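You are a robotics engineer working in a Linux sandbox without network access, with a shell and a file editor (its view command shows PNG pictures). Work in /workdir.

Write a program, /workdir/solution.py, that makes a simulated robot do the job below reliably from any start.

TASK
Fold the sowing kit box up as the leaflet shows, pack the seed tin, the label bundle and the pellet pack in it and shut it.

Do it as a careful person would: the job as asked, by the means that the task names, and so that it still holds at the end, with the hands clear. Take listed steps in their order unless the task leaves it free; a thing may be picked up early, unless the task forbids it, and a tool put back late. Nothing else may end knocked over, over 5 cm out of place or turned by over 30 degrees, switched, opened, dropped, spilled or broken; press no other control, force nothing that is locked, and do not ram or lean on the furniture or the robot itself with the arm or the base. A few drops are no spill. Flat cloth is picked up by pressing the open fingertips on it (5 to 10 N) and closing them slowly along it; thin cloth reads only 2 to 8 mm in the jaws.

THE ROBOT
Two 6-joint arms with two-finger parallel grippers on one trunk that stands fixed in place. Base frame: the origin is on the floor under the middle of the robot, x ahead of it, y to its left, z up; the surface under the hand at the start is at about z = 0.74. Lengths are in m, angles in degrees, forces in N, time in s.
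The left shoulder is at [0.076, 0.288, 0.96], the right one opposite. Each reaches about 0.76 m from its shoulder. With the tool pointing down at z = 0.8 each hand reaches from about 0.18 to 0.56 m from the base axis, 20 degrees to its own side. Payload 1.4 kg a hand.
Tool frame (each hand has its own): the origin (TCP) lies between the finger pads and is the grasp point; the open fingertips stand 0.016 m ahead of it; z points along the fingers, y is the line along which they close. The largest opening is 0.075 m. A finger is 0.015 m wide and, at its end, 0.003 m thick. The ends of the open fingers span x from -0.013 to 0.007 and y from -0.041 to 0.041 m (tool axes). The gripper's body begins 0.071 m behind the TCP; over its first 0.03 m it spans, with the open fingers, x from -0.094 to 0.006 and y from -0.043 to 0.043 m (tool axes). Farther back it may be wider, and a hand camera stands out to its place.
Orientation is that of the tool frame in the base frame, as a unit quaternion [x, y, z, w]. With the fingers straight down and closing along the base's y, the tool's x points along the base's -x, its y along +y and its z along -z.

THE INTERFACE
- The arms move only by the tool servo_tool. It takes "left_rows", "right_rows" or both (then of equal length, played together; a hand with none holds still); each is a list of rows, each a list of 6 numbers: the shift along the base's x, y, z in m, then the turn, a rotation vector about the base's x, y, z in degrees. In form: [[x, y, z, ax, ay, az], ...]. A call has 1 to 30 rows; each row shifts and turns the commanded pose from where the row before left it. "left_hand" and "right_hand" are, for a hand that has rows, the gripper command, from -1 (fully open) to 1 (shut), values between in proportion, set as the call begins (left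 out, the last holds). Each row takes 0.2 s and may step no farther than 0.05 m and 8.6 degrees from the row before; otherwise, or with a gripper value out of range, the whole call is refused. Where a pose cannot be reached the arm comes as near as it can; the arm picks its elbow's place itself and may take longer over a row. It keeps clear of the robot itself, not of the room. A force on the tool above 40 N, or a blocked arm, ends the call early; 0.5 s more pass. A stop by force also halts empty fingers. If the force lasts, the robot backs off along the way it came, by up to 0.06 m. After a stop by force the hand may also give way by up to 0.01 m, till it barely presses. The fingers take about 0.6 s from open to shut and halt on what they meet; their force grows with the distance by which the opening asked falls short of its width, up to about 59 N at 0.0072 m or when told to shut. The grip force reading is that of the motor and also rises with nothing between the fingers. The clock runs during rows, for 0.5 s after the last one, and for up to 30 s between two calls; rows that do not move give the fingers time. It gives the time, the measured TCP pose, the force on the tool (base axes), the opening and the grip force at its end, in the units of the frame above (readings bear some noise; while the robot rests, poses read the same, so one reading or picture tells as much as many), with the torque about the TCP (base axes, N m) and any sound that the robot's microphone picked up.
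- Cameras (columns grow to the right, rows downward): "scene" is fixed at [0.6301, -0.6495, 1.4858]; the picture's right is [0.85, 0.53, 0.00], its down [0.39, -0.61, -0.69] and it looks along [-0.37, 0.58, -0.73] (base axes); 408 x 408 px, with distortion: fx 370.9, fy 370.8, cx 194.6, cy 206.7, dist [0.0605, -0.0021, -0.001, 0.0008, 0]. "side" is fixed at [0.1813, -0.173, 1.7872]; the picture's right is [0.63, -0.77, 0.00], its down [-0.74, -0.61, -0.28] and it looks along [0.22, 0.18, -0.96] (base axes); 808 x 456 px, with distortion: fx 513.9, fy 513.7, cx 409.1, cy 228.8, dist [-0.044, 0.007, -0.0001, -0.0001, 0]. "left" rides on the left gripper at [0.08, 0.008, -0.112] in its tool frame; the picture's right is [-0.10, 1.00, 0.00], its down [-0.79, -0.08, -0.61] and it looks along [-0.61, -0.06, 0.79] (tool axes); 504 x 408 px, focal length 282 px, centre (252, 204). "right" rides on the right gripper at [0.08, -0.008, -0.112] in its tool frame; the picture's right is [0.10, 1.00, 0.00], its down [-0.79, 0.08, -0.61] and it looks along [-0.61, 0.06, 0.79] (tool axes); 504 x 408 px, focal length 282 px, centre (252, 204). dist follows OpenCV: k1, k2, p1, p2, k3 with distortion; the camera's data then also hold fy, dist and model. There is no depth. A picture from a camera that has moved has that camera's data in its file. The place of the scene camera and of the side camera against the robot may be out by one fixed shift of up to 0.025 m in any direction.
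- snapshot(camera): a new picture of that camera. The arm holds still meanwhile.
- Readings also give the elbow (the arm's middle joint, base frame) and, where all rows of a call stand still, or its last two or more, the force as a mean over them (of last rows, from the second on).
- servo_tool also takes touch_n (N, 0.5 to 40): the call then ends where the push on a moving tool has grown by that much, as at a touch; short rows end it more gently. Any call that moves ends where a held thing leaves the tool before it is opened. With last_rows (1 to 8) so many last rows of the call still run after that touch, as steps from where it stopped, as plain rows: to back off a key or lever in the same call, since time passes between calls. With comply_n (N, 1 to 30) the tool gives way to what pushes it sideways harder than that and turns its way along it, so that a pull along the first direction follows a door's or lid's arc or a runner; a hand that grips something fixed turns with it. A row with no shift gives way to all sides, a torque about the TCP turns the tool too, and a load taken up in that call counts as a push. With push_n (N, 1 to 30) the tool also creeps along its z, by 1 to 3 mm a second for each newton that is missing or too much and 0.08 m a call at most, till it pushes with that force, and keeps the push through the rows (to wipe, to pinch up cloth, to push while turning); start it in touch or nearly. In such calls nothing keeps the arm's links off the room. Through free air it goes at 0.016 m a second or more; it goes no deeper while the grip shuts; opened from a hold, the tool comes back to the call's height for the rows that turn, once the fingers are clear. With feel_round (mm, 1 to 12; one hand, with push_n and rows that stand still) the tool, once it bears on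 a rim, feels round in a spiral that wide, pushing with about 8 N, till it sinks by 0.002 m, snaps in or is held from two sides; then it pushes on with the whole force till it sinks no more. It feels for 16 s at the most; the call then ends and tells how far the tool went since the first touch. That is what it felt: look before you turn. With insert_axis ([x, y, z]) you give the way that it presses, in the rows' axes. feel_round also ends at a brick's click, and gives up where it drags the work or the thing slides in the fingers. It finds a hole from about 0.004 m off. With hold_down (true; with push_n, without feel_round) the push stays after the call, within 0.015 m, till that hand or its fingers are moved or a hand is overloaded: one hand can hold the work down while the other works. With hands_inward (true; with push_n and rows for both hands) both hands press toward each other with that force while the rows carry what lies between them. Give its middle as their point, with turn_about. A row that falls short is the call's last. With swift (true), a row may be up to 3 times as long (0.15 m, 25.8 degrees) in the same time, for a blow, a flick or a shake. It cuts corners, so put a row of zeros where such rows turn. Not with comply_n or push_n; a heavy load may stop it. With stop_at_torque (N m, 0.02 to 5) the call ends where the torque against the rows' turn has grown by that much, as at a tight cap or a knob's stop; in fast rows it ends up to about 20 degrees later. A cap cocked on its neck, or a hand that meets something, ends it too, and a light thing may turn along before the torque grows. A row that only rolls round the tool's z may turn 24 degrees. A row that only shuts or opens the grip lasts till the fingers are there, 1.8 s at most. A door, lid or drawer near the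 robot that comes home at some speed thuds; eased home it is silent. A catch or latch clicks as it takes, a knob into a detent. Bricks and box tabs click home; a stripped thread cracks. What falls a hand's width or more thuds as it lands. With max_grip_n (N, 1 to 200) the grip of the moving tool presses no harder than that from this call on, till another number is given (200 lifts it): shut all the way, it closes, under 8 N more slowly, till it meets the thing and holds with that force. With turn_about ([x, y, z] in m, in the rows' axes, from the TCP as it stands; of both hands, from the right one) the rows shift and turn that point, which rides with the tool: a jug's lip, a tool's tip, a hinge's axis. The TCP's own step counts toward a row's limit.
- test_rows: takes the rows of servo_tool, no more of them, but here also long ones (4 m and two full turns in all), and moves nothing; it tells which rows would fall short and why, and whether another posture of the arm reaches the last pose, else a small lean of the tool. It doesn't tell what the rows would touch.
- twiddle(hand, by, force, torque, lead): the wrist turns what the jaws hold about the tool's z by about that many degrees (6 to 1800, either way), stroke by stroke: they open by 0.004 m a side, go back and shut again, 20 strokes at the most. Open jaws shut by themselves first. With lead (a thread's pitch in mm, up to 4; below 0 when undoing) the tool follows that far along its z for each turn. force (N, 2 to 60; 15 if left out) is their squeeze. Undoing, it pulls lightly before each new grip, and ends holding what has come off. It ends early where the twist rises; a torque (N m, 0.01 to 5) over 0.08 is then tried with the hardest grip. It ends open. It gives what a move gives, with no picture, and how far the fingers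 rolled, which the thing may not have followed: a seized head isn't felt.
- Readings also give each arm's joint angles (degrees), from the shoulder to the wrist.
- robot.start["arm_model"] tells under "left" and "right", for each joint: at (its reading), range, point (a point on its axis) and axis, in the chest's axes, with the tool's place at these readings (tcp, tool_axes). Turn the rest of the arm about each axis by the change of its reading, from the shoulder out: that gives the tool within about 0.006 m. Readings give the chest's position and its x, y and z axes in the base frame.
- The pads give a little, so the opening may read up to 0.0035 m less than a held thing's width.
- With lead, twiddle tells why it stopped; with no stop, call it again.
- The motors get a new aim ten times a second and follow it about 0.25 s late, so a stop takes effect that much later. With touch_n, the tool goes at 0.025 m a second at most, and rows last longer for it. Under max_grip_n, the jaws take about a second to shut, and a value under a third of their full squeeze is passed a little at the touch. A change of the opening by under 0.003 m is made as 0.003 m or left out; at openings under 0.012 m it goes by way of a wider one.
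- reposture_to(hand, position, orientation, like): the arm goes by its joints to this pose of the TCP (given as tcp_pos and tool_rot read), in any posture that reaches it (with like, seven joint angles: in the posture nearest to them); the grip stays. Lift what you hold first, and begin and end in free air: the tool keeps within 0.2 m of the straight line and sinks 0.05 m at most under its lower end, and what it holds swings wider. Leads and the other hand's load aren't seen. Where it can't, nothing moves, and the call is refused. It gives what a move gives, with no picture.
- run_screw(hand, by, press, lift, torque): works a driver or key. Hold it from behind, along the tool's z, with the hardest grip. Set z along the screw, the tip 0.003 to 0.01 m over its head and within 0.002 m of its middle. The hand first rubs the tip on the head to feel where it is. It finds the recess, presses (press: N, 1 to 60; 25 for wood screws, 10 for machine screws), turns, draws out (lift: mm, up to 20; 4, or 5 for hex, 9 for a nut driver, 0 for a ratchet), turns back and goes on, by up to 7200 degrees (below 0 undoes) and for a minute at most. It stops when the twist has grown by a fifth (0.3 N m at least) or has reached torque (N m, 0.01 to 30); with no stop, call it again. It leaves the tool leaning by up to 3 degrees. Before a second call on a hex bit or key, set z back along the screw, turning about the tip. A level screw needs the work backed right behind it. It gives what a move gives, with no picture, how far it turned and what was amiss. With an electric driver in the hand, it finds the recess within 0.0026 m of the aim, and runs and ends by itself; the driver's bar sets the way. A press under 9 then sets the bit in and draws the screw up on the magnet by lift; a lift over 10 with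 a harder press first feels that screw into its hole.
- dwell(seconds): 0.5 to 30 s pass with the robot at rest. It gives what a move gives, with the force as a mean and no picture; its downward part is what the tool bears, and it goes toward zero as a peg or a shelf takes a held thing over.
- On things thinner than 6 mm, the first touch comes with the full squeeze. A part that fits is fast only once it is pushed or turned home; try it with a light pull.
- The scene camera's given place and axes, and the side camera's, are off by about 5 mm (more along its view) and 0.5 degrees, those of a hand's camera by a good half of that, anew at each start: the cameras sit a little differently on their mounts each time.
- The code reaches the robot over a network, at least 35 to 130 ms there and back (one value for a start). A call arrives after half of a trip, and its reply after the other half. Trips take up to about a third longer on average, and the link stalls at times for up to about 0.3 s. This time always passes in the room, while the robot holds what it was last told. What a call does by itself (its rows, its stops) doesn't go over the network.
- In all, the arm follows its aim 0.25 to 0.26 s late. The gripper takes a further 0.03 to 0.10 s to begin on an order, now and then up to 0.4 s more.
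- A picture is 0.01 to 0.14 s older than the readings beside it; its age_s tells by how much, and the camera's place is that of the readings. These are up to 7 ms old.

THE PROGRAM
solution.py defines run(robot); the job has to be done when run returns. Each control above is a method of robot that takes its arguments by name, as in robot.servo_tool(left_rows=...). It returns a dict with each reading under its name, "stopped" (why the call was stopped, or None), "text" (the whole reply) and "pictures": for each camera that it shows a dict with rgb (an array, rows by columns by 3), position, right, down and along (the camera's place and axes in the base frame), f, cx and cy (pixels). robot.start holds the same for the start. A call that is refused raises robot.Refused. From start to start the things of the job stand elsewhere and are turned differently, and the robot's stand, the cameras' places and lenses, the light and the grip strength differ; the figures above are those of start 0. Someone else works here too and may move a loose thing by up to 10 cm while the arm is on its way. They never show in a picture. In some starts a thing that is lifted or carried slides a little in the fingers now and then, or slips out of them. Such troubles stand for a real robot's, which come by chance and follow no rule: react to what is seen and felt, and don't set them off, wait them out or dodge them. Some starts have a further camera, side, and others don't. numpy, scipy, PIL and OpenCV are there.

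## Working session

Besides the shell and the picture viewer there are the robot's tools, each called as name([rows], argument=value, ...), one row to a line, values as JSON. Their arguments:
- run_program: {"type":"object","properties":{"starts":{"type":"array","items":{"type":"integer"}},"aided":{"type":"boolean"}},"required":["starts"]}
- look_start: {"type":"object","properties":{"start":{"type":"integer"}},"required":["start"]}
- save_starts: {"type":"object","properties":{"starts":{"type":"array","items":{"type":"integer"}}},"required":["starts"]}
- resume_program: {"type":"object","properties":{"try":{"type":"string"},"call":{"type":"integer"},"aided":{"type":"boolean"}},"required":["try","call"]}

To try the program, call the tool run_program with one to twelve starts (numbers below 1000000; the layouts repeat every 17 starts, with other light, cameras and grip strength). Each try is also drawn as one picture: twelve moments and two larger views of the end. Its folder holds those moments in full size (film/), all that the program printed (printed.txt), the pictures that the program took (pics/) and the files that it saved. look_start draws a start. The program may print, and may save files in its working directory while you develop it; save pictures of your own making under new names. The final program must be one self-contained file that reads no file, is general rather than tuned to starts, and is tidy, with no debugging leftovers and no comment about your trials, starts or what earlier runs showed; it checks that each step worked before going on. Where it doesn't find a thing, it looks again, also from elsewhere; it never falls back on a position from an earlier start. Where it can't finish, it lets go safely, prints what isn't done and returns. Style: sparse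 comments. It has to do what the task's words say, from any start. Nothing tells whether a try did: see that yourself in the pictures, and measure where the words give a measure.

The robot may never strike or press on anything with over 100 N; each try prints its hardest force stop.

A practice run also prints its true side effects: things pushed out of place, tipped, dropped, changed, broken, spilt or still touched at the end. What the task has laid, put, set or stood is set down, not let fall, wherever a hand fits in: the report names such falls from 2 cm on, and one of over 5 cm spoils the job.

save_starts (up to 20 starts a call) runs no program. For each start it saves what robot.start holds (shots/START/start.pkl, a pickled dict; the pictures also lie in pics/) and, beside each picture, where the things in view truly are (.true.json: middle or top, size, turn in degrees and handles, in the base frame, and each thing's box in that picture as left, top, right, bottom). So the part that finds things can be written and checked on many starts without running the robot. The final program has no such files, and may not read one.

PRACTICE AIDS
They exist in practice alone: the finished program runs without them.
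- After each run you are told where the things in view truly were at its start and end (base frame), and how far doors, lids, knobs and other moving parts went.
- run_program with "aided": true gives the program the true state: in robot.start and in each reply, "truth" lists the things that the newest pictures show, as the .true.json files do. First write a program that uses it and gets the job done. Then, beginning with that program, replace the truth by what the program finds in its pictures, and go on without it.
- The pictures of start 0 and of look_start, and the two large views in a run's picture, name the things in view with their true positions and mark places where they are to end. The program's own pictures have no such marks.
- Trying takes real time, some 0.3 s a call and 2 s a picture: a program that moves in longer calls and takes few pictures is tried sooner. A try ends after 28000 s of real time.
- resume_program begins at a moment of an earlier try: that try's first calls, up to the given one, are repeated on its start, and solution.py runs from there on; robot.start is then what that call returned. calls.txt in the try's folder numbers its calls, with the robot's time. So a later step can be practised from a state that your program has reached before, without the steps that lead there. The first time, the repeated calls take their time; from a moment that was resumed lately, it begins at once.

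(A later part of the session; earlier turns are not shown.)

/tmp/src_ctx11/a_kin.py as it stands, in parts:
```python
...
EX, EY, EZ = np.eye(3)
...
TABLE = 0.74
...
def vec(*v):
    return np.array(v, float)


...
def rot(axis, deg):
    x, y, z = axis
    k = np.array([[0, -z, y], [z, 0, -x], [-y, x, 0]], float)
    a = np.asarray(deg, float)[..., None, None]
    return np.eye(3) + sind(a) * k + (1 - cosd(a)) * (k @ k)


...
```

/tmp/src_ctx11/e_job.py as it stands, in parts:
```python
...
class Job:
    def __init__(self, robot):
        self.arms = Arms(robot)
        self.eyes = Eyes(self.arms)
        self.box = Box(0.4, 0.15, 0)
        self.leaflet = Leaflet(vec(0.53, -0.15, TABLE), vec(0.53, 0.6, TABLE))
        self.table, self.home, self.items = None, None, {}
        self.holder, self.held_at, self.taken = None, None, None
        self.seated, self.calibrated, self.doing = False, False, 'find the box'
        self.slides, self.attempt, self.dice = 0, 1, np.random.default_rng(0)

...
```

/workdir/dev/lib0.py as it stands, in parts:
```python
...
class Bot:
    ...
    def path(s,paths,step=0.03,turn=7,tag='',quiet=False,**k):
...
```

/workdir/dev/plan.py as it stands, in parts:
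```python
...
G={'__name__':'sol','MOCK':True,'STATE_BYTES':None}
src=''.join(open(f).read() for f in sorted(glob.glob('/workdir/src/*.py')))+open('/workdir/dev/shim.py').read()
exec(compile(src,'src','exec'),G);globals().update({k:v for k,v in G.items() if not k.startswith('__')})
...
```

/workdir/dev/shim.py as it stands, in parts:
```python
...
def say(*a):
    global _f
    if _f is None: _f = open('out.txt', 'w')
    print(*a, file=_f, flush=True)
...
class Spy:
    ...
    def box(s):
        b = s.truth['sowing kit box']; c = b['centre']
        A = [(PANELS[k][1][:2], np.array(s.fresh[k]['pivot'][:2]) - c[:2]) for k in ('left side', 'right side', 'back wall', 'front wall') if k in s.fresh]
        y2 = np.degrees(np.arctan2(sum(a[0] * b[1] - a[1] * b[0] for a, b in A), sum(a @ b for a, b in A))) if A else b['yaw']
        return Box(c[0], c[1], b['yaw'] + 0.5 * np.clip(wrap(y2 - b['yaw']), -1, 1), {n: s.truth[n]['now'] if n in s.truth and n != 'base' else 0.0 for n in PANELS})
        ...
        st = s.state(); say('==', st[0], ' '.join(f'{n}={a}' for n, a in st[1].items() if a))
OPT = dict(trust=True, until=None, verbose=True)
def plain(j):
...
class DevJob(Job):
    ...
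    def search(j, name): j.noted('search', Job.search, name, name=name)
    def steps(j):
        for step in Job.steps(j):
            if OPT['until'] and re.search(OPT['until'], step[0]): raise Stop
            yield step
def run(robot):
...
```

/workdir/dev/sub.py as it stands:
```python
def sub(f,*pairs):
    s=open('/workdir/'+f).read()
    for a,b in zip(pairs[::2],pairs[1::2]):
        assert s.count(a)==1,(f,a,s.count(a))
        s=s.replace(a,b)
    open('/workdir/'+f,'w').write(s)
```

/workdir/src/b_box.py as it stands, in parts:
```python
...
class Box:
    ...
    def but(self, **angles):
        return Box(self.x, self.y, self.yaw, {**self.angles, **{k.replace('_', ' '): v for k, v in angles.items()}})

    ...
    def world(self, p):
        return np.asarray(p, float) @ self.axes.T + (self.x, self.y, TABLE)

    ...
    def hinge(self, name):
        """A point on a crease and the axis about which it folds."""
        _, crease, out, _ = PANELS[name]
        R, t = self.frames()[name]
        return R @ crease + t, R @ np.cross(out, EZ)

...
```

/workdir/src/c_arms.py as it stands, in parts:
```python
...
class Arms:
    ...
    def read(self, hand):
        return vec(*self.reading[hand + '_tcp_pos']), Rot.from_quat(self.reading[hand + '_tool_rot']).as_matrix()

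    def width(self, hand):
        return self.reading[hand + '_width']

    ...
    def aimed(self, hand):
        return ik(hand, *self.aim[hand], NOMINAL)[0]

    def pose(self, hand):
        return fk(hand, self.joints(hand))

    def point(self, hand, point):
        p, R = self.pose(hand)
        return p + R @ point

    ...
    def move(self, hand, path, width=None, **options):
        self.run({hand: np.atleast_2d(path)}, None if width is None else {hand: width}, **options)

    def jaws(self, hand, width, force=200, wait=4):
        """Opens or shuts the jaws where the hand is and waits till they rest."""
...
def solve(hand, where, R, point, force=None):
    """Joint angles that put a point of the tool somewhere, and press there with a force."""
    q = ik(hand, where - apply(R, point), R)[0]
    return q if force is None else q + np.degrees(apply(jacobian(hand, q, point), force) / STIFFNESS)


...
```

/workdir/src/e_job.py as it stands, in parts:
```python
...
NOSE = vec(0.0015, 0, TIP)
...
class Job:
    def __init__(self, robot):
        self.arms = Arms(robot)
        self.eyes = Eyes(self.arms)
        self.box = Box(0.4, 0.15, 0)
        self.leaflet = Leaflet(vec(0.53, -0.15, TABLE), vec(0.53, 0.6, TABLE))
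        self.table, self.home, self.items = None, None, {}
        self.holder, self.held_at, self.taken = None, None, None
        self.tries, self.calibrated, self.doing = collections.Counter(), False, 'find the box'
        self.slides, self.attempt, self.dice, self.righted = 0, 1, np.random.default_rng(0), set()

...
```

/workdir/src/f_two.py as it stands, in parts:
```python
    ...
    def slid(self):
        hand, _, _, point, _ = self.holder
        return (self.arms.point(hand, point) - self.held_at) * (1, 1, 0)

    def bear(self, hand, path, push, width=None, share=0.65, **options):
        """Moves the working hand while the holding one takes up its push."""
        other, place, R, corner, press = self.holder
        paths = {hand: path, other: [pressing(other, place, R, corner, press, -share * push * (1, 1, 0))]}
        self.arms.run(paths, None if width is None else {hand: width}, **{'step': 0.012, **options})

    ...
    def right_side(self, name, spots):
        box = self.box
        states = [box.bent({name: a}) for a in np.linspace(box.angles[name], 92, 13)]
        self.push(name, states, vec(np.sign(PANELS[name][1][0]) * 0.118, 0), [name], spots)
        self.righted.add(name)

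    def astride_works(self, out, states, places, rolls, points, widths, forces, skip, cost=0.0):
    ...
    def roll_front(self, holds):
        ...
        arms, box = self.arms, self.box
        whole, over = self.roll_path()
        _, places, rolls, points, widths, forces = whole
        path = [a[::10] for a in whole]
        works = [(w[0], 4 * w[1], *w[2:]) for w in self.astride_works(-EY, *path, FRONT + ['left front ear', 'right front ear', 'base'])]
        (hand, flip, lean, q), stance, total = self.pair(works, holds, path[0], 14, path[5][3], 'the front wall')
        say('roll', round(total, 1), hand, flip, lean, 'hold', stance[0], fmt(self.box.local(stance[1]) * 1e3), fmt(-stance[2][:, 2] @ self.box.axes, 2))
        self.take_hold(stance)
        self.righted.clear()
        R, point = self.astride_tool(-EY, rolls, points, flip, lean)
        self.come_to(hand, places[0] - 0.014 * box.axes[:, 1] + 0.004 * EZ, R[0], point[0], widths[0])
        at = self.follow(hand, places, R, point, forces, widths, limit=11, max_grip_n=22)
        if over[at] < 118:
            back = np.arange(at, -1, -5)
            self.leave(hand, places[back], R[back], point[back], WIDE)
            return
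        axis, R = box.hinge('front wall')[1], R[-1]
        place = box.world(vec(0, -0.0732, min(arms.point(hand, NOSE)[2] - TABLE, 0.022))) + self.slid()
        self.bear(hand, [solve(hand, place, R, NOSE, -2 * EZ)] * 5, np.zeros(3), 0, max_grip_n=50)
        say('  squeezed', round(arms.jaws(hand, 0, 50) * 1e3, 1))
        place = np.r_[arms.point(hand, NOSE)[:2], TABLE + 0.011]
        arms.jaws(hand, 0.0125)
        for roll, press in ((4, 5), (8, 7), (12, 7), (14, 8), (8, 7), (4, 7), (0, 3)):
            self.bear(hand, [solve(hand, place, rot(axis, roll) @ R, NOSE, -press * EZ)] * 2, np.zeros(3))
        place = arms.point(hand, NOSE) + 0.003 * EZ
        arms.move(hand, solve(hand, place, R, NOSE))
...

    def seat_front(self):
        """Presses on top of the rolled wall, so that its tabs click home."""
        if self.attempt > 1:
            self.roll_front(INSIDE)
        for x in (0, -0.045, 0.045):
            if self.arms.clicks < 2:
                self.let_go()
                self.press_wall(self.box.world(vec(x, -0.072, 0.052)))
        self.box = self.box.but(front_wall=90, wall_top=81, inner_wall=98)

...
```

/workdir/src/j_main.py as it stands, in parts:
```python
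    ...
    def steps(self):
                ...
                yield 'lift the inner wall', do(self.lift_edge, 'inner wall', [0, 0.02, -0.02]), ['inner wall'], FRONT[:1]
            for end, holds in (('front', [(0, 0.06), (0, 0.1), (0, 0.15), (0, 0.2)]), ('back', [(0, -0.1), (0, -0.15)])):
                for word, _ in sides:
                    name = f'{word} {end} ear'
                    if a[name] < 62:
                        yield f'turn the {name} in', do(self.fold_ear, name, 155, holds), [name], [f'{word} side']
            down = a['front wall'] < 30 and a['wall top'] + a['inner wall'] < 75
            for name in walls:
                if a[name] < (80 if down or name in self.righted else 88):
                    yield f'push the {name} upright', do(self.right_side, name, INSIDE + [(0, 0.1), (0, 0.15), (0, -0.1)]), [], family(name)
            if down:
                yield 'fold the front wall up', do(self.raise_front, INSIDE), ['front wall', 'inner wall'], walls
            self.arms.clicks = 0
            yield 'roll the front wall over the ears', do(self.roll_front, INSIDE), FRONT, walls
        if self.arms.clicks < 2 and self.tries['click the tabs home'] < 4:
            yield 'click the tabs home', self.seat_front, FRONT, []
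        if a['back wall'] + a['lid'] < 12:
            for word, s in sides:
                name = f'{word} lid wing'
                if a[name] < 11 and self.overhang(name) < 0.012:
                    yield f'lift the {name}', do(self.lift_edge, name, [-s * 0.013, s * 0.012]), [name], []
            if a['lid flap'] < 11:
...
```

```bash
cd /workdir && cp -r src /tmp/src_ctx12 && python - <<'E'
import sys; sys.path.insert(0,'dev')
from sub import sub
s=open('src/f_two.py').read()
a=s.index("        axis, R = box.hinge('front wall')[1], R[-1]\n")
b=s.index("    def seat_front(self):")
s=s[:a]+'''        place = box.world(vec(0, -0.0732, np.clip(arms.point(hand, NOSE)[2] - TABLE, 0.017, 0.022))) + self.slid()
        self.bear(hand, [solve(hand, place, R[-1], NOSE, -2 * EZ)] * 5, np.zeros(3), 0, max_grip_n=50)
        squeezed = arms.jaws(hand, 0, 50)
        say('  squeezed', round(squeezed * 1e3, 1))
        if squeezed < 0.025:
            self.rock(hand)
        place, axes = arms.point(hand, NOSE), arms.pose(hand)[1]
        arms.move(hand, [solve(hand, place, axes, NOSE)] * 3, 0.06, max_grip_n=200)
        arms.move(hand, solve(hand, place + 0.07 * EZ, rot(box.hinge('front wall')[1], -10) @ R[-1], NOSE), step=0.015)
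        self.box = box.but(front_wall=90, wall_top=75, inner_wall=104)

    def rock(self, hand):
        """Leans the jaws inward with the rolled wall in them, which draws its inner half down."""
        arms, axis, pivot = self.arms, self.box.hinge('front wall')[1], NOSE - 0.017 * EZ
        place, R = arms.point(hand, pivot), arms.pose(hand)[1]
        arms.jaws(hand, 0, 32)
        for roll in range(5, 31, 5):
            self.bear(hand, [solve(hand, place, rot(axis, roll) @ R, pivot, -min(roll / 1.5, 8) * EZ)] * 2, np.zeros(3))
        arms.move(hand, arms.aimed(hand), arms.width(hand) + 0.005, max_grip_n=200)

'''+s[b:]
open('src/f_two.py','w').write(s)
sub('src/f_two.py',"        self.righted.clear()\n","        arms.clicks = 0\n")
sub('src/j_main.py',"            self.arms.clicks = 0\n","",
 "                if a[name] < (80 if down or name in self.righted else 88):\n","                if a[name] < 82 and self.tries[f'push the {name} upright'] < 2:\n")
sub('src/f_two.py',"        self.righted.add(name)\n","")
sub('src/e_job.py',"self.slides, self.attempt, self.dice, self.righted = 0, 1, np.random.default_rng(0), set()","self.slides, self.attempt, self.dice = 0, 1, np.random.default_rng(0)")
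sub('dev/shim.py',"            if OPT['until'] and re.search(OPT['until'], step[0]): raise Stop\n","            if OPT['until'] and re.search(OPT['until'], step[0]) or j.tries[step[0]] >= OPT['limit'] and 'slide' not in step[0]: raise Stop\n","OPT = dict(trust=True, until=None, verbose=True)","OPT = dict(trust=True, until=None, verbose=True, limit=4)")
E
cat src/g_lid.py src/i_look.py; ./mk 'OPT.update(until="lift the .*wing|fold the .*wing", limit=2)' 0 067_start0:516 068_start0:409 063_start0:457 063_start4:587 | tail -3
```

```text
    def drags(self, hand, spots, states):
        """Ways to lead a fingertip along with a spot of the card while the box moves through these states."""
        R, corner = UPRIGHT, LOWEST
        found = []
        for spot in spots:
            keep, room, joints = np.arange(len(R)), np.full(len(R), 20.0), np.zeros((len(R), len(states), 6))
            places = vec(*[box.world(vec(*spot, CARD)) for box in states])
            places += SLIP * (places - places.mean(0))
            for k, box in enumerate(states):
                axes = rot(EZ, box.yaw - states[0].yaw) @ R[keep]
                joints[keep, k], margin = ik(hand, places[k] - apply(axes, corner[keep]), axes)
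                keep, margin = keep[margin > 6], margin[margin > 6]
                room[keep] = np.minimum.reduce([room[keep], margin - 3, self.rooms(hand, joints[keep, k], 0, raised([box]))])
                keep = keep[room[keep] > 2]
            found += [(worth(room[i]) - 8 * (1 + R[i, 2, 2]), joints[i], places, R[i], corner[i]) for i in keep]
        return sorted(found, key=lambda f: -f[0])[:150]

    def shift(self, goal, spots, press=8):
        """Slides the box toward a pose under a fingertip of each hand. The fingertips slip a little on the way."""
        arms, box = self.arms, self.box
        way = vec(goal.x - box.x, goal.y - box.y, wrap(goal.yaw - box.yaw))
        way /= np.ceil((np.linalg.norm(way[:2]) + 0.002 * abs(way[2])) / 0.13 + 1e-6)
        states = [Box(*(vec(box.x, box.y, box.yaw) + t * way), box.angles) for t in np.linspace(0, 1, 4)]
        left, right = found = [self.drags(h, spots, states) for h in HANDS]
        if not left or not right:
            raise OutOfReach('no way to slide the box')
        spheres = [arm_spheres(h, vec(*[f[1] for f in fs]), 0) for h, fs in zip(HANDS, found)]
        gaps = np.min([sphere_gap(spheres[0][:, k], spheres[1][:, k]) for k in range(4)], axis=0)
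        span = cdist([f[2][0] for f in left], [f[2][0] for f in right])
        score = worth(500 * gaps - 8) + vec(*[f[0] for f in left])[:, None] + [f[0] for f in right] + 60 * np.minimum(span, 0.2)
        score[span < 0.09] = -np.inf
        if score.max() == -np.inf:
            raise OutOfReach('no way to slide the box')
        chosen = {h: fs[i][2:] for h, fs, i in zip(HANDS, found, np.unravel_index(np.argmax(score), score.shape))}
        say('shift', round(score.max(), 1), fmt(way * (1e3, 1e3, 1), 0), *[f'{h} {fmt(box.local(c[0][0]) * 1e3, 0)} {fmt(-c[1][:, 2], 2)}' for h, c in chosen.items()])
        for hand in HANDS:
            self.park(hand)
        turns, paths, ends = rot(EZ, np.linspace(0, way[2], 4)), {}, {}
        for hand, (places, R, corner) in chosen.items():
            self.hold(hand, places[0], R, corner, press)
            places = places + (self.held_at - places[0]) * (1, 1, 0)
            heading = unit(np.gradient(places, axis=0) + 1e-9)
            paths[hand] = solve(hand, places, turns @ R, corner, press * (0.35 * heading - EZ))
            ends[hand] = places[-1] + 0.002 * heading[-1]
        arms.run(paths, step=0.013)
        for _ in range(3):
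            short = {h: (ends[h] - arms.point(h, corner)) * (1, 1, 0) for h, (_, _, corner) in chosen.items()}
            if max(map(np.linalg.norm, short.values())) < 0.004:
                break
            arms.run({h: [moved(h, arms.aimed(h), short[h])] for h in HANDS})
        self.box, self.holder = states[-1], None
        places = {h: np.r_[arms.point(h, corner)[:2], TABLE + CARD] for h, (_, _, corner) in chosen.items()}
        arms.run({h: [solve(h, places[h] + z * EZ, turns[-1] @ R, corner) for z in (0, 0.02, 0.07)] for h, (_, R, corner) in chosen.items()}, step=0.02)

    def nose_works(self, outward, places, forces, states, skip, tilts, hands=HANDS):
        """The ways to lead shut fingers along places with the hand leant outward."""
        swing, tilt, spin = grid((-30, -15, 0, 15, 30), tilts, range(0, 360, 30))
        R, works = self.box.axes @ leaning(outward + swing, tilt, spin), []
        for hand in hands:
            q, margin = ik(hand, places[:, None] - R @ NOSE, R)
            for i in np.flatnonzero(margin.min(0) > 4):
                aims = solve(hand, places, R[i], NOSE, forces)
                room = min(min(self.rooms(hand, a, 0, s.slabs(skip)) for a, s in zip(q[:, i], states)), margin[:, i].min(), joint_room(aims).min() + 4, 20)
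                cost = 0.1 * abs(swing[i]) + 0.3 * abs(tilt[i] - tilts[0]) + 5 * max(-R[i, 2, 0], 0)
                works.append((room, cost, hand, q[:, i], aims, 0, (hand, R[i], q[:, i])))
        return works

    def on_panel(self, states, name, ys):
        return vec(*[s.frames()[name][0] @ (0, y, 0) + s.frames()[name][1] for s, y in zip(states, ys)])

    def push_lid(self, states, places, forces, holds):
        path = [a[::10] for a in (places, forces, states)]
        works = self.nose_works(90, *path, ['back wall', 'lid', 'lid flap'], (58, 50, 66))
        (hand, R, q), stance, score = self.pair(works, holds, path[2], 12, forces[-1], 'the lid')
        say('lid', round(score, 1), hand, fmt(-R[:, 2] @ self.box.axes, 2), fmt(R[:, 0] @ self.box.axes, 2), 'hold', stance[0], fmt(self.box.local(stance[1]) * 1e3), fmt(-stance[2][:, 2] @ self.box.axes, 2))
        self.take_hold(stance)
        behind = self.box.axes[:, 1]
        clear = max(behind @ (self.on_panel(states[:1], 'lid flap', [0.31])[0] - places[0]), 0) + 0.008
        self.travel(hand, solve(hand, places[0] + clear * behind + 0.04 * EZ, R, NOSE), 0)
        self.arms.move(hand, solve(hand, places[0] + clear * behind, R, NOSE), step=0.02)
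        self.arms.settle(hand, places[0] + 0.01 * behind, R, NOSE, 0.003)
        axes, points = np.tile(R, (len(places), 1, 1)), np.tile(NOSE, (len(places), 1))
        self.follow(hand, places[:61], axes, points, forces, limit=10, stride=0.025)
        at = self.follow(hand, places[60:], axes, points, forces[60:], limit=11, stride=0.009)
        return hand, R, at

    def lift_lid(self, holds):
        """Carries the lid up by its flap, so that it stays off the table."""
        arms, angles = self.arms, self.box.angles
        total = np.linspace(angles['back wall'] + angles['lid'], 63, 61)
        states = [self.box.but(back_wall=0.53 * a, lid=0.47 * a) for a in total]
        places = self.on_panel(states, 'lid flap', 0 * total + 0.286)
        rolls, widths = np.minimum(angles['lid flap'] - 88 + total, 18), 0 * total + 0.003
        points, forces = np.tile(TIP * EZ, (61, 1)), np.c_[0 * total, -sind(total), cosd(total)] @ self.box.axes.T
        path = [a[::10] for a in (states, places, rolls, points, widths + 0.02, forces)]
        (hand, flip, lean, q), stance, score = self.pair(self.astride_works(EY, *path, ['lid', 'lid flap']), holds, path[0], 10, forces[30], 'the lid')
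        say('lid', round(score, 1), hand, flip, lean, 'hold', stance[0], fmt(self.box.local(stance[1]) * 1e3), fmt(-stance[2][:, 2] @ self.box.axes, 2))
        self.take_hold(stance)
        R, point = self.astride_tool(EY, rolls, points, flip, lean)
        self.travel(hand, solve(hand, places[0] - 0.07 * R[0][:, 2], R[0], point[0]), 0.03)
        arms.settle(hand, places[0], R[0], point[0], 0.003)
        say('jaws', arms.jaws(hand, 0, 14))
        at = self.follow(hand, places, R, point, forces, limit=9, stride=0.03)
        back = np.arange(at, min(at - 1, 13), -6)
        self.bear(hand, [solve(hand, places[k], R[k], point[k]) for k in back], np.zeros(3), step=0.025)
        arms.jaws(hand, 0.04)
        k = back[-1]
        arms.move(hand, solve(hand, places[k] - 0.07 * R[k][:, 2], R[k], point[k]))
        self.box = self.box.but(back_wall=7, lid=14)

    def raise_back(self, holds):
        """Gets under the lid, goes down it to its crease and pushes the back wall up against the ears."""
        angles, t = self.box.angles, np.linspace(0, 3, 91)
        wall = np.interp(t, (0, 1, 1.5, 2, 3), (angles['back wall'], 26, 10, 6, 93))
        lid = np.interp(t, (0, 1, 1.5, 2, 2.4), (angles['lid'], 44, 60, 57, 29))
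        states = [self.box.but(back_wall=a, lid=b) for a, b in zip(wall, lid)]
        places = self.on_panel(states, 'lid', np.interp(t, (1, 2), (0.25, 0.1275))) - np.interp(t, (0, 0.5), (0.012, 0))[:, None] * EZ
        places[60:] = self.on_panel(states[60:], 'back wall', np.interp(wall[60:], (6, 40, 70), (0.127, 0.124, 0.117)))
        places[:, 2] = np.maximum(places[:, 2], TABLE + 0.005)
        forces = vec(*[0.8 * self.pushing(s, ['back wall' if k >= 60 else 'lid'], p) for k, (s, p) in enumerate(zip(states, places))])
        forces[45:60] = np.linspace(forces[45], forces[60], 15)
        forces[57:72] -= 2.5 * self.box.axes[:, 1]
        hand, R, at = self.push_lid(states, places, forces, holds)
        back = vec(*[self.box.world((0, y, z)) for y, z in ((0.1, 0.04), (0.14, 0.035), (0.19, 0.06), (0.22, 0.1))])
        self.bear(hand, solve(hand, back, R, NOSE), np.zeros(3), step=0.025)
        self.box = self.box.but(back_wall=34, lid=24)

    def shut_lid(self):
        """One hand's open fingers hold the back wall up and the lid half down; the other tucks the flap in."""
        arms, box = self.arms, self.box
        angles, behind, width = box.angles, box.axes[:, 1], 0.048
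        t = np.linspace(0, 1, 41)
        wall, lid = np.interp(t, (0, 0.8), (angles['back wall'], 91)), np.interp(t, (0, 0.8, 1), (angles['lid'], max(angles['lid'], 46), 60))
        rising = [box.but(back_wall=a, lid=b) for a, b in zip(wall, lid)]
        places, rolls = self.on_panel(rising, 'lid', 0 * t + 0.164), np.interp(lid, (46, 62), (-57, -44))
        forces = np.interp(t, (0, 0.8), (1, 4.5))[:, None] * -behind - np.interp(t, (0.4, 1), (0, 2))[:, None] * EZ
        tucking = [box.but(back_wall=87, lid=a, lid_flap=b) for a, b in zip(64 + 6 * t, np.interp(t, (0, 1), (angles['lid flap'], 106)))]
        spots = self.on_panel(tucking, 'lid flap', 0 * t + 0.293) - 0.002 * vec(*[s.frames()['lid flap'][0][:, 2] for s in tucking])
        pushes = vec(*[0.8 * self.pushing(s, ['lid flap'], p) for s, p in zip(tucking, spots)])
        stop = box.world(vec(0, -0.08, 0.036))
        upper, lower = np.tile((0, -width / 2 - 0.0015, TIP), (41, 1)), vec(0, width / 2 + 0.0015, TIP)
        backs = self.astride_works(EY, *[a[::10] for a in (rising, places, rolls, upper, 0 * t + width, 2 * forces)], list(PANELS))
        fronts = self.nose_works(270, np.r_[[stop], spots[::10]], np.r_[[6 * behind], pushes[::10]], rising[:1] + tucking[::10], list(PANELS), (52, 45, 58))
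        options = [(worth(a[0]) + worth(b[0]) - a[1] - b[1], a[6], b[6]) for a in backs for b in fronts if a[2] != b[2] and min(a[0], b[0]) > 0]
        if not options:
            raise OutOfReach('no way to reach the lid with both hands')
        score, (hand, flip, lean, _), (other, axes, _) = max(options, key=lambda o: o[0])
        say('shut', round(score, 1), hand, flip, lean, other, fmt(-axes[:, 2] @ box.axes, 2), fmt(axes[:, 0] @ box.axes, 2))
        R, point = self.astride_tool(EY, rolls, upper, flip, lean)
        self.park(hand)
        self.travel(other, solve(other, stop - 0.03 * behind + 0.04 * EZ, axes, NOSE), 0)
        lead = arms.settle(other, stop - 0.006 * behind, axes, NOSE, 0.002)
        self.holder, self.held_at = (other, stop + lead, axes, NOSE, 0), stop
        self.travel(hand, solve(hand, places[0] + 0.08 * behind + 0.04 * EZ, R[0], point[0]), width)
        arms.move(hand, solve(hand, places[0] + 0.05 * behind, R[0], point[0]), step=0.02)
        arms.settle(hand, places[0] + 0.012 * behind, R[0], point[0], 0.002)
        self.follow(hand, places, R, point, forces, limit=11, stride=0.012, share=1.0)
        tool, tip = self.astride_tool(EY, rolls[-1], lower, flip, lean)
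        place, shift = arms.point(hand, tip), self.slid()
        self.bear(hand, [solve(hand, place, tool, tip, -3 * EZ)], np.zeros(3))
        start = spots[0] + 0.012 * EZ - 0.008 * behind
        arms.move(other, [solve(other, p + shift, axes, NOSE) for p in (stop - 0.04 * behind, start - 0.04 * behind)], step=0.02)
        self.holder, self.held_at = (hand, place, tool, tip, 3), place - shift
        arms.settle(other, start + self.slid(), axes, NOSE, 0.003)
        self.follow(other, spots, np.tile(axes, (41, 1, 1)), np.tile(NOSE, (41, 1)), pushes, limit=16, stride=0.009, share=1.0)
        here = arms.point(other, NOSE)
        lead = arms.aimed(other) - solve(other, here, axes, NOSE)

        def closing(roll, force):
            (tool, low), (_, high) = (self.astride_tool(EY, roll, p, flip, lean) for p in (lower, upper[0]))
            return solve(hand, place + tool @ (high - low), tool, high, force)

        for roll, press, sink in ((-38, 6, 0.007), (-32, 8, 0.014), (-27, 9, 0.021)):
            arms.run({hand: [closing(roll, -press * EZ - 4 * behind)], other: [solve(other, here - sink * EZ, axes, NOSE) + lead]}, step=0.008)
        here = arms.point(other, NOSE)
        top = box.world(vec(0, -0.05, 0.053)) + self.slid()
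        arms.run({hand: [closing(-25, -9 * EZ - behind)], other: [solve(other, here + d, axes, NOSE) for d in (0 * EZ, -0.015 * behind + 0.003 * EZ, -0.02 * behind + 0.05 * EZ)]}, step=0.015)
        arms.move(other, solve(other, top + 0.05 * EZ, axes, NOSE), step=0.015)
        for press in (1, 4, 8):
            arms.move(other, solve(other, top, axes, NOSE, -press * EZ), step=0.012)
        self.holder = None
        tool, tip = self.astride_tool(EY, -20, lower, flip, lean)
        arms.move(hand, [solve(hand, place + d, tool, tip) for d in (0 * EZ, 0.01 * behind + 0.01 * EZ, 0.02 * behind + 0.08 * EZ)])
        arms.move(other, [solve(other, top + z * EZ, axes, NOSE) for z in (0, 0.02, 0.08)], step=0.012)
        self.box = box.but(back_wall=88, lid=94, lid_flap=86, left_lid_wing=92, right_lid_wing=92)

    def view(self, hand, target, azimuth, elevation, distance, heading=0, width=0):
        """Takes a picture of a place from about this direction."""
        swing, rise, share, spin = grid((0, -15, 15, -30, 30), (0, -8, 8, 16), (1, 0.9, 0.8, 0.7), range(-45, 46, 15))
        frame = leaning(azimuth + swing, 90 - elevation - rise, heading + spin)
        R = frame @ rot(EY, 21)
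        q, margin = ik(hand, target - frame[..., 2] * (distance * share)[:, None] - R @ self.eyes.mounts[hand][0], R)
        cost = 0.15 * np.abs(swing) + 0.4 * np.abs(rise) + 40 * (1 - share) + 0.1 * np.abs(spin)
        keywords = dict(width=WIDE, slabs=self.box.slabs(), tip=-0.1)
        q = self.choose([(c, hand, a[None], m + 8 * (m > 6), keywords, a) for c, a, m in zip(cost, q, margin)], 'a viewpoint')
        self.travel(hand, q, width, rest=2)
        return self.eyes.take(hand)

    def note_items(self, views, names=SIZES):
        """Notes where things are seen, and forgets those in whose place bare table shows."""

        def allowed(place):
            return self.on_table(place) > -0.04 and self.leaflet.gap(np.r_[place, 0][None]) > 0

        for name in names:
            seen = self.eyes.spot(views, name, self.box, allowed)
            if seen:
                self.items[name] = seen
            elif name in self.items and not self.packed(name):
                top = self.items[name].points()[16:]
                if any(sample(v.table.astype('f4'), v.project((top + top.mean(0)) / 2)).mean() > 0.8 for v in views):
                    del self.items[name]

    def survey(self):
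        """Finds the blank, the errors of arms and cameras, the table, the leaflet and the things."""
        eyes, views = self.eyes, []
        for hand in HANDS:
            self.park(OTHER[hand])
            y = 0.04 + 0.2 * SIDE[hand]
            first = View(hand, self.arms.robot.start['pictures'][hand], eyes.mounts[hand], WIDE, np.zeros(2, 'f4'))
            views += [self.view(hand, vec(0.44, y, TABLE), 180, 65, 0.45, 0, WIDE), self.view(hand, vec(0.56, y, TABLE), 180, 55, 0.52, 0, WIDE)]
            eyes.sight_fingers(views[-2:] + [first])
            views += [self.view(hand, vec(0.4, y + d, TABLE), 180, 82, 0.4, heading) for d, heading in ((0.08, 80), (-0.08, -80))]
        for view in views:
            eyes.place(view)
        self.box, score = eyes.locate(views[::4] + views[2::4], self.box, (0.16, 0.3), 180, 0.02)
        say('locate', round(score, 2))
        self.park('left')
        views.append(self.view('right', self.box.world(vec(0, 0.02, 0)), -110, 55, 0.42, 45))
        self.box = eyes.calibrate(views[:4] + views[:3:-1], self.box)
        self.table = find_table(views, self.box)
        self.leaflet = find_leaflet(views) or self.leaflet
        self.note_items(views)
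        self.home = self.homes()[0]

    def homes(self):
        """Poses in which both hands get at all of the box, and no flap ends just at the table's edge."""
        yaw, y = (0, -0.04) if abs(self.box.yaw) < 90 else (180, 0.06)
        xs = np.arange(0.1, 0.45, 0.002)
        near = xs[np.argmax(self.on_table(np.c_[xs, 0 * xs + y]) > 0)]
        x = max(near + 0.154, 0.385) if near < 0.264 else max(near + 0.1, 0.372)
        return [Box(x + dx, y + dy, yaw + turn) for dx, dy, turn in ((0, 0, 0), (0, 0.03, 0), (-0.012, -0.02, 0), (0, 0, 10), (0, 0, -10))]

    def calibrate(self):
        """Refines the errors of arms and cameras where the work is done."""
        views = []
        for hand in HANDS:
            self.park(OTHER[hand])
            middle = self.box.world(vec(0, 0.06, 0)) + 0.08 * SIDE[hand] * EY
            for azimuth, elevation, distance, heading in ((180, 70, 0.38, 0), (100, 55, 0.3, -70), (-110, 65, 0.3, 70), (150, 80, 0.27, 0)):
                views.append(self.view(hand, middle, SIDE[hand] * azimuth, elevation, distance, SIDE[hand] * heading))
        self.box, self.calibrated = self.eyes.calibrate(views, self.box), True

    def look(self, changed=(), loose=()):
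        """Finds the box, these creases and the things anew."""
        self.let_go()
        self.taken = None
        names = list(changed) + list(loose) or list(PANELS)
        corners = np.vstack([self.box.corners(n) for c in names for n in family(c)])
        target = (corners.min(0) + corners.max(0)) / 2
        views = []
        for hand in sorted(HANDS, key=lambda h: self.arms.pose(h)[0][2]):
            views.append(self.view(hand, target, 125 * SIDE[hand], 52, 0.4))
        self.box = self.eyes.track(views, self.box, list(changed), list(loose))
        self.note_items(views)

    def search(self, name):
        """Looks all over the table for a thing."""
        for hand, x, y, heading in (('right', 0.5, -0.2, 0), ('right', 0.4, -0.25, 80), ('right', 0.62, -0.15, -40), ('right', 0.35, -0.1, -80),
                                    ('left', 0.45, 0.2, 0), ('left', 0.4, 0.35, 80), ('left', 0.55, 0.05, -60)):
            self.park(OTHER[hand])
            self.note_items([self.view(hand, vec(x, y, TABLE), 180, 90 - 70 * (x - 0.2), 0.45, heading)])
            if name in self.items:
                return
dry ok, calls 121
```

resume_program(try="068_start0", call=409, aided=true)

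```text
start 0: the program ran to its end; ended at 790 s after 42 calls; force stops 0; side effects: none; picture: runs/069_start0/film.png
truly, at the start (base frame, m): sowing kit box middle [0.406, 0.093, 0.741], turned 16.0 degrees; seed tin middle [0.613, -0.158, 0.75], turned 118.0 degrees; sowing kit box inside top [0.406, 0.094, 0.743], turned 16.0 degrees; label bundle middle [0.431, -0.2, 0.749], turned -17.0 degrees; pellet pack middle [0.342, -0.332, 0.75], turned -178.0 degrees; sowing kit box left side middle [0.305, 0.063, 0.741], turned to -0.0 degrees (shut 90.0, open 0.0); sowing kit box left back ear middle [0.277, 0.159, 0.741], turned to 0.0 degrees (shut 90.0, open 0.0); sowing kit box left front ear middle [0.334, -0.036, 0.741], turned to -0.0 degrees (shut 90.0, open 0.0); sowing kit box back wall middle [0.378, 0.189, 0.741], turned to -0.0 degrees (shut 90.0, open 0.0); sowing kit box front wall middle [0.435, -0.004, 0.741], turned to -0.0 degrees (shut 90.0, open 0.0); sowing kit box wall top middle [0.442, -0.03, 0.741], turned to -0.0 degrees (shut 90.0, open 0.0); sowing kit box inner wall middle [0.45, -0.056, 0.741], turned to 0.0 degrees (shut 90.0, open 0.0); sowing kit box right side middle [0.508, 0.122, 0.741], turned to -0.0 degrees (shut 90.0, open 0.0); sowing kit box left lid wing middle [0.258, 0.257, 0.741], turned to 0.0 degrees (shut 90.0, open 0.0); sowing kit box lid middle [0.351, 0.281, 0.741], turned to 0.0 degrees (shut 90.0, open 0.0); sowing kit box right back ear middle [0.479, 0.218, 0.741], turned to 0.0 degrees (shut 90.0, open 0.0)
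truly, at the end (base frame, m): sowing kit box middle [0.38, -0.043, 0.741], turned 1.0 degrees; seed tin middle [0.613, -0.158, 0.75], turned 118.0 degrees; sowing kit box inside top [0.38, -0.041, 0.743], turned 1.0 degrees; label bundle middle [0.467, -0.276, 0.749], turned -1.0 degrees; pellet pack middle [0.342, -0.332, 0.75], turned -178.0 degrees; sowing kit box wall top middle [0.381, -0.116, 0.79], turned to 80.1 degrees (shut 90.0, open 0.0); sowing kit box left back ear middle [0.324, 0.032, 0.765], turned to 85.8 degrees (shut 90.0, open 0.0); sowing kit box left front ear middle [0.329, -0.117, 0.765], turned to 89.6 degrees (shut 90.0, open 0.0); sowing kit box front wall middle [0.381, -0.119, 0.766], turned to 89.5 degrees (shut 90.0, open 0.0); sowing kit box inner wall middle [0.381, -0.112, 0.767], turned to 98.9 degrees (shut 90.0, open 0.0); sowing kit box back wall middle [0.378, 0.058, 0.742], turned to 0.2 degrees (shut 90.0, open 0.0); sowing kit box left side middle [0.298, -0.044, 0.766], turned to 90.1 degrees (shut 90.0, open 0.0); sowing kit box left lid wing middle [0.281, 0.155, 0.742], turned to 0.3 degrees (shut 90.0, open 0.0); sowing kit box right back ear middle [0.432, 0.035, 0.765], turned to 83.0 degrees (shut 90.0, open 0.0); sowing kit box lid middle [0.376, 0.154, 0.742], turned to -0.2 degrees (shut 90.0, open 0.0); sowing kit box right side middle [0.461, -0.041, 0.766], turned to 91.6 degrees (shut 90.0, open 0.0)
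truly, parts that move: sowing kit box left side turns from 90 (shut) to 0 (open) degrees: -0 at the start, -0 to 160.7 on the way, 90.1 at the end; sowing kit box left back ear turns from 90 (shut) to 0 (open) degrees: 0 at the start, -78.2 to 164.6 on the way, 85.8 at the end; sowing kit box left front ear turns from 90 (shut) to 0 (open) degrees: -0 at the start, -78.3 to 161 on the way, 89.6 at the end; sowing kit box back wall turns from 90 (shut) to 0 (open) degrees: -0 at the start, -1.4 to 4.8 on the way, 0.2 at the end; sowing kit box front wall turns from 90 (shut) to 0 (open) degrees: -0 at the start, -3.4 to 90.6 on the way, 89.5 at the end; sowing kit box wall top turns from 90 (shut) to 0 (open) degrees: -0 at the start, -0.9 to 97.9 on the way, 80.1 at the end; sowing kit box inner wall turns from 90 (shut) to 0 (open) degrees: 0 at the start, 0 to 110 on the way, 98.9 at the end; sowing kit box right side turns from 90 (shut) to 0 (open) degrees: -0 at the start, -0 to 161.9 on the way, 91.6 at the end
```

```bash
cd /workdir && cut -c1-150 runs/069_start0/out.txt | grep -v '^      err' | head -90
```

```text
STEP roll the front wall over the ears 1
roll 12.0 right -1 0 hold left [0.0 40.0 3.0] [-0.35 0.36 0.87]
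#410 R[-22 -340 241] w0 f[-1 1 0]
#411 L[5 37 75] w0 f[-0 -0 -1]  box 380 -43 1.0
#412 L[4 35 14] w0 f[-1 -0 -0] 
#413 L[-0 38 6] w0 f[1 -1 -6] 
#414 L[-2 41 4] w0 f[-0 -0 -16]  box 380 -44 1.0
#415 R[-1 -175 123] w56 f[0 -0 -0] 
#416 R[-1 -175 63] w56 f[-1 -1 -1] 
#417 L[-3 41 4] w0 f[-0 0 -14] R[-1 -160 58] w56 f[-0 -1 -1] 
#418 L[-3 41 4] w0 f[-0 -2 -14] R[-3 -152 62] w56 f[1 0 0] FW=50 LFE=85 RFE=89
#419 L[-3 42 3] w0 f[1 0 -15] R[-3 -143 69] w56 f[1 1 1] FW=57 LFE=86
#420 L[-2 43 3] w0 f[1 -1 -14] R[-2 -132 74] w56 f[1 -0 -1] FW=64 WT=2 LFE=87
#421 L[-3 42 3] w0 f[0 -1 -14] R[0 -117 79] w56 f[-1 1 1] FW=72 IW=22 LFE=88
#422 L[-3 41 4] w0 f[0 -1 -14] R[0 -100 78] w56 f[-0 1 -1] FW=81 WT=4 IW=26
#423 L[-2 41 4] w0 f[-0 -1 -14] R[0 -88 72] w56 f[-0 1 -2] FW=87 WT=5 IW=29 LFE=89 RFE=90
#424 L[-2 41 4] w0 f[1 -1 -14] R[-1 -94 58] w56 f[-0 1 -3] FW=90 WT=6 IW=31 LFE=90
#425 L[-2 41 4] w0 f[0 -1 -14] R[-1 -91 57] w56 f[0 2 -3] WT=9 IW=33
#426 L[-2 40 4] w0 f[-0 -3 -15] R[-1 -86 48] w56 f[0 2 -8] WT=22 IW=48
#427 L[-2 40 4] w0 f[0 -2 -14] R[-1 -78 40] w48 f[-0 2 -6] FW=91 WT=52 IW=47 LFE=92
#428 L[-2 40 4] w0 f[-1 -1 -14] R[-2 -61 35] w38 f[-1 1 -5] FW=90 WT=70 IW=43 LS=88 LFE=91
#429 L[-1 42 4] w0 f[1 -0 -15] R[-2 -60 33] w33 f[0 3 -6] WT=76 IW=47
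#430 L[-2 40 4] w0 f[1 -2 -13] R[-2 -61 27] w31 f[-1 2 -5] WT=88 IW=46 LS=89
#431 L[-2 40 4] w0 f[2 -1 -14] R[-2 -63 20] w28 f[1 1 -7] WT=97 IW=48 LS=90 LFE=90
#432 L[-2 41 4] w0 f[-0 -1 -15] R[-1 -65 20] w26 f[0 -0 -4] WT=98 IW=50
#433 L[-3 42 3] w0 f[-1 -1 -14] R[-2 -71 20] w16 f[2 1 -2] FW=89 WT=81 IW=85
#434 R[-2 -71 20] w15 f[1 1 -3] WT=79 IW=88
#435 R[-2 -72 20] w15 f[0 2 -3] FW=90 WT=78 IW=89 box 380 -43 1.0
  squeezed 14.8
#436 R[-2 -73 20] w14 f[-1 2 -3] FW=89 IW=90
#437 R[-2 -73 20] w14 f[0 1 -3] 
#438 L[-3 41 3] w0 f[-0 0 -14] R[-2 -71 21] w14 f[2 3 -4] FW=90 WT=74 IW=94
#439 L[-3 41 3] w0 f[-0 1 -14] R[-2 -71 21] w15 f[2 5 -7] FW=91 IW=95 LFE=92 RFE=92
#440 L[-3 41 3] w0 f[-0 -0 -14] R[-2 -75 21] w12 f[-0 3 -8] FW=90 WT=70 IW=110 LFE=90 RFE=90
#441 L[-3 41 3] w0 f[-1 -0 -14] R[-2 -76 21] w14 f[1 3 -8] WT=80 IW=101 heard: click, click
#442 L[-3 41 3] w0 f[0 -1 -14] R[-3 -77 21] w17 f[2 4 -8] FW=91 IW=100
#443 L[-3 41 4] w0 f[-0 -1 -14] R[-3 -77 23] w18 f[2 6 -7] BW=1 box 380 -43 1.0 tilt1
#444 R[-4 -78 27] w23 f[1 0 0] FW=90 IW=99 BW=0 box 380 -43 1.0 right hand out of reach, approached as far as the arm can: row 1 (row 1: the arm can't
#445 R[-7 -79 24] w60 f[0 -1 1] 
#446 R[-5 -80 96] w60 f[-2 -1 -1] 
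#447 L[-5 44 72] w0 f[0 0 2] 
#448 L[-67 122 236] w0 f[-1 1 1] 
#450 R[-69 -128 239] w0 f[-1 0 -0] 
LOOK #451 t790 cpu1.3 box 379 -42 1.1 err -0.9 0.6 0.1 FW=90 WT=80(-5) IW=99 LS=90 LFE=90(-6) LBE=86 RS=92(+2) RFE=90 RBE=83 bundle[13 -0]1
STOPPED
```

resume_program(try="067_start0", call=516, aided=true)

```text
start 0: the program ran to its end; ended at 999 s after 65 calls; force stops 0; side effects: none; picture: runs/070_start0/film.png
truly, at the start (base frame, m): sowing kit box middle [0.406, 0.093, 0.741], turned 16.0 degrees; seed tin middle [0.613, -0.158, 0.75], turned 118.0 degrees; sowing kit box inside top [0.406, 0.094, 0.743], turned 16.0 degrees; label bundle middle [0.431, -0.2, 0.749], turned -17.0 degrees; pellet pack middle [0.342, -0.332, 0.75], turned -178.0 degrees; sowing kit box left side middle [0.305, 0.063, 0.741], turned to -0.0 degrees (shut 90.0, open 0.0); sowing kit box left back ear middle [0.277, 0.159, 0.741], turned to 0.0 degrees (shut 90.0, open 0.0); sowing kit box left front ear middle [0.334, -0.036, 0.741], turned to -0.0 degrees (shut 90.0, open 0.0); sowing kit box back wall middle [0.378, 0.189, 0.741], turned to -0.0 degrees (shut 90.0, open 0.0); sowing kit box front wall middle [0.435, -0.004, 0.741], turned to -0.0 degrees (shut 90.0, open 0.0); sowing kit box wall top middle [0.442, -0.03, 0.741], turned to -0.0 degrees (shut 90.0, open 0.0); sowing kit box inner wall middle [0.45, -0.056, 0.741], turned to 0.0 degrees (shut 90.0, open 0.0); sowing kit box right side middle [0.508, 0.122, 0.741], turned to -0.0 degrees (shut 90.0, open 0.0); sowing kit box left lid wing middle [0.258, 0.257, 0.741], turned to 0.0 degrees (shut 90.0, open 0.0); sowing kit box lid middle [0.351, 0.281, 0.741], turned to 0.0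 degrees (shut 90.0, open 0.0); sowing kit box right back ear middle [0.479, 0.218, 0.741], turned to 0.0 degrees (shut 90.0, open 0.0)
truly, at the end (base frame, m): sowing kit box middle [0.367, -0.03, 0.741], turned 1.0 degrees; seed tin middle [0.613, -0.158, 0.75], turned 118.0 degrees; sowing kit box inside top [0.367, -0.028, 0.743], turned 1.0 degrees; label bundle middle [0.447, -0.276, 0.749], turned 0.0 degrees; pellet pack middle [0.342, -0.332, 0.75], turned -178.0 degrees; sowing kit box inner wall middle [0.369, -0.115, 0.797], turned to 66.5 degrees (shut 90.0, open 0.0); sowing kit box wall top middle [0.37, -0.136, 0.783], turned to 34.5 degrees (shut 90.0, open 0.0); sowing kit box left back ear middle [0.308, 0.051, 0.767], turned to 71.2 degrees (shut 90.0, open 0.0); sowing kit box left front ear middle [0.315, -0.107, 0.767], turned to 85.0 degrees (shut 90.0, open 0.0); sowing kit box front wall middle [0.369, -0.121, 0.761], turned to 52.0 degrees (shut 90.0, open 0.0); sowing kit box left lid wing middle [0.267, 0.167, 0.742], turned to 0.2 degrees (shut 90.0, open 0.0); sowing kit box back wall middle [0.365, 0.071, 0.742], turned to 0.0 degrees (shut 90.0, open 0.0); sowing kit box left side middle [0.284, -0.032, 0.766], turned to 87.0 degrees (shut 90.0, open 0.0); sowing kit box lid middle [0.362, 0.167, 0.742], turned to -0.0 degrees (shut 90.0, open 0.0); sowing kit box right front ear middle [0.421, -0.103, 0.766], turned to 87.2 degrees (shut 90.0, open 0.0); sowing kit box right back ear middle [0.42, 0.052, 0.766], turned to 75.3 degrees (shut 90.0, open 0.0)
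truly, parts that move: sowing kit box left side turns from 90 (shut) to 0 (open) degrees: -0 at the start, -0 to 90 on the way, 87 at the end; sowing kit box left back ear turns from 90 (shut) to 0 (open) degrees: 0 at the start, 0 to 83 on the way, 71.2 at the end; sowing kit box left front ear turns from 90 (shut) to 0 (open) degrees: -0 at the start, -0 to 89.6 on the way, 85 at the end; sowing kit box back wall turns from 90 (shut) to 0 (open) degrees: -0 at the start, -0 to 1.1 on the way, 0 at the end; sowing kit box front wall turns from 90 (shut) to 0 (open) degrees: -0 at the start, -0 to 90.6 on the way, 52 at the end; sowing kit box wall top turns from 90 (shut) to 0 (open) degrees: -0 at the start, -0 to 76.4 on the way, 34.5 at the end; sowing kit box inner wall turns from 90 (shut) to 0 (open) degrees: 0 at the start, 0 to 113.9 on the way, 66.5 at the end; sowing kit box right side turns from 90 (shut) to 0 (open) degrees: -0 at the start, -0 to 90 on the way, 89.8 at the end
```

resume_program(try="063_start4", call=587, aided=true)

```text
start 4: the program ran to its end; ended at 1277 s after 109 calls; force stops 0; side effects: none; picture: runs/071_start4/film.png
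truly, at the start (base frame, m): sowing kit box middle [0.396, 0.126, 0.741], turned -4.0 degrees; seed tin middle [0.64, -0.06, 0.75], turned 154.0 degrees; sowing kit box inside top [0.396, 0.128, 0.743], turned -4.0 degrees; label bundle middle [0.54, -0.19, 0.749], turned 154.0 degrees; pellet pack middle [0.535, -0.094, 0.75], turned -54.0 degrees; sowing kit box left side middle [0.29, 0.133, 0.741], turned to -0.0 degrees (shut 90.0, open 0.0); sowing kit box inner wall middle [0.385, -0.029, 0.741], turned to 0.0 degrees (shut 90.0, open 0.0); sowing kit box left back ear middle [0.297, 0.233, 0.741], turned to 0.0 degrees (shut 90.0, open 0.0); sowing kit box wall top middle [0.387, -0.002, 0.741], turned to -0.0 degrees (shut 90.0, open 0.0); sowing kit box left front ear middle [0.283, 0.031, 0.741], turned to -0.0 degrees (shut 90.0, open 0.0); sowing kit box back wall middle [0.402, 0.227, 0.741], turned to -0.0 degrees (shut 90.0, open 0.0); sowing kit box front wall middle [0.389, 0.025, 0.741], turned to -0.0 degrees (shut 90.0, open 0.0); sowing kit box left lid wing middle [0.314, 0.331, 0.741], turned to 0.0 degrees (shut 90.0, open 0.0); sowing kit box right front ear middle [0.494, 0.017, 0.741], turned to -0.0 degrees (shut 90.0, open 0.0); sowing kit box lid middle [0.409, 0.322, 0.741], turned to 0.0 degrees (shut 90.0, open 0.0); sowing kit box right side middle [0.501, 0.119, 0.741], turned to -0.0 degrees (shut 90.0, open 0.0)
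truly, at the end (base frame, m): sowing kit box middle [0.444, -0.043, 0.742], turned 4.0 degrees; seed tin middle [0.64, -0.06, 0.75], turned 154.0 degrees; sowing kit box inside top [0.444, -0.042, 0.743], turned 4.0 degrees; label bundle middle [0.498, -0.28, 0.749], turned -180.0 degrees; pellet pack middle [0.377, -0.316, 0.75], turned -90.0 degrees; sowing kit box inner wall middle [0.451, -0.152, 0.806], turned to 25.9 degrees (shut 90.0, open 0.0); sowing kit box wall top middle [0.451, -0.155, 0.779], turned to 27.0 degrees (shut 90.0, open 0.0); sowing kit box left front ear middle [0.394, -0.124, 0.768], turned to 82.3 degrees (shut 90.0, open 0.0); sowing kit box front wall middle [0.45, -0.137, 0.759], turned to 45.5 degrees (shut 90.0, open 0.0); sowing kit box right front ear middle [0.503, -0.117, 0.768], turned to 82.4 degrees (shut 90.0, open 0.0); sowing kit box right back ear middle [0.496, 0.039, 0.768], turned to 78.1 degrees (shut 90.0, open 0.0); sowing kit box left back ear middle [0.381, 0.035, 0.767], turned to 70.7 degrees (shut 90.0, open 0.0); sowing kit box back wall middle [0.438, 0.057, 0.742], turned to -0.1 degrees (shut 90.0, open 0.0); sowing kit box lid middle [0.432, 0.152, 0.741], turned to 0.0 degrees (shut 90.0, open 0.0); sowing kit box left side middle [0.361, -0.049, 0.766], turned to 85.3 degrees (shut 90.0, open 0.0); sowing kit box right side middle [0.527, -0.038, 0.766], turned to 85.4 degrees (shut 90.0, open 0.0)
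truly, parts that move: sowing kit box left side turns from 90 (shut) to 0 (open) degrees: -0 at the start, -0 to 85.4 on the way, 85.3 at the end; sowing kit box inner wall turns from 90 (shut) to 0 (open) degrees: 0 at the start, 0 to 59.4 on the way, 25.9 at the end; sowing kit box left back ear turns from 90 (shut) to 0 (open) degrees: 0 at the start, 0 to 70.8 on the way, 70.7 at the end; sowing kit box wall top turns from 90 (shut) to 0 (open) degrees: -0 at the start, -0 to 62.5 on the way, 27 at the end; sowing kit box left front ear turns from 90 (shut) to 0 (open) degrees: -0 at the start, -0 to 98 on the way, 82.3 at the end; sowing kit box back wall turns from 90 (shut) to 0 (open) degrees: -0 at the start, -0.1 to 0.1 on the way, -0.1 at the end; sowing kit box front wall turns from 90 (shut) to 0 (open) degrees: -0 at the start, -0 to 91.2 on the way, 45.5 at the end; sowing kit box left lid wing turns from 90 (shut) to 0 (open) degrees: 0 at the start, 0 to 0.2 on the way, 0.2 at the end
```

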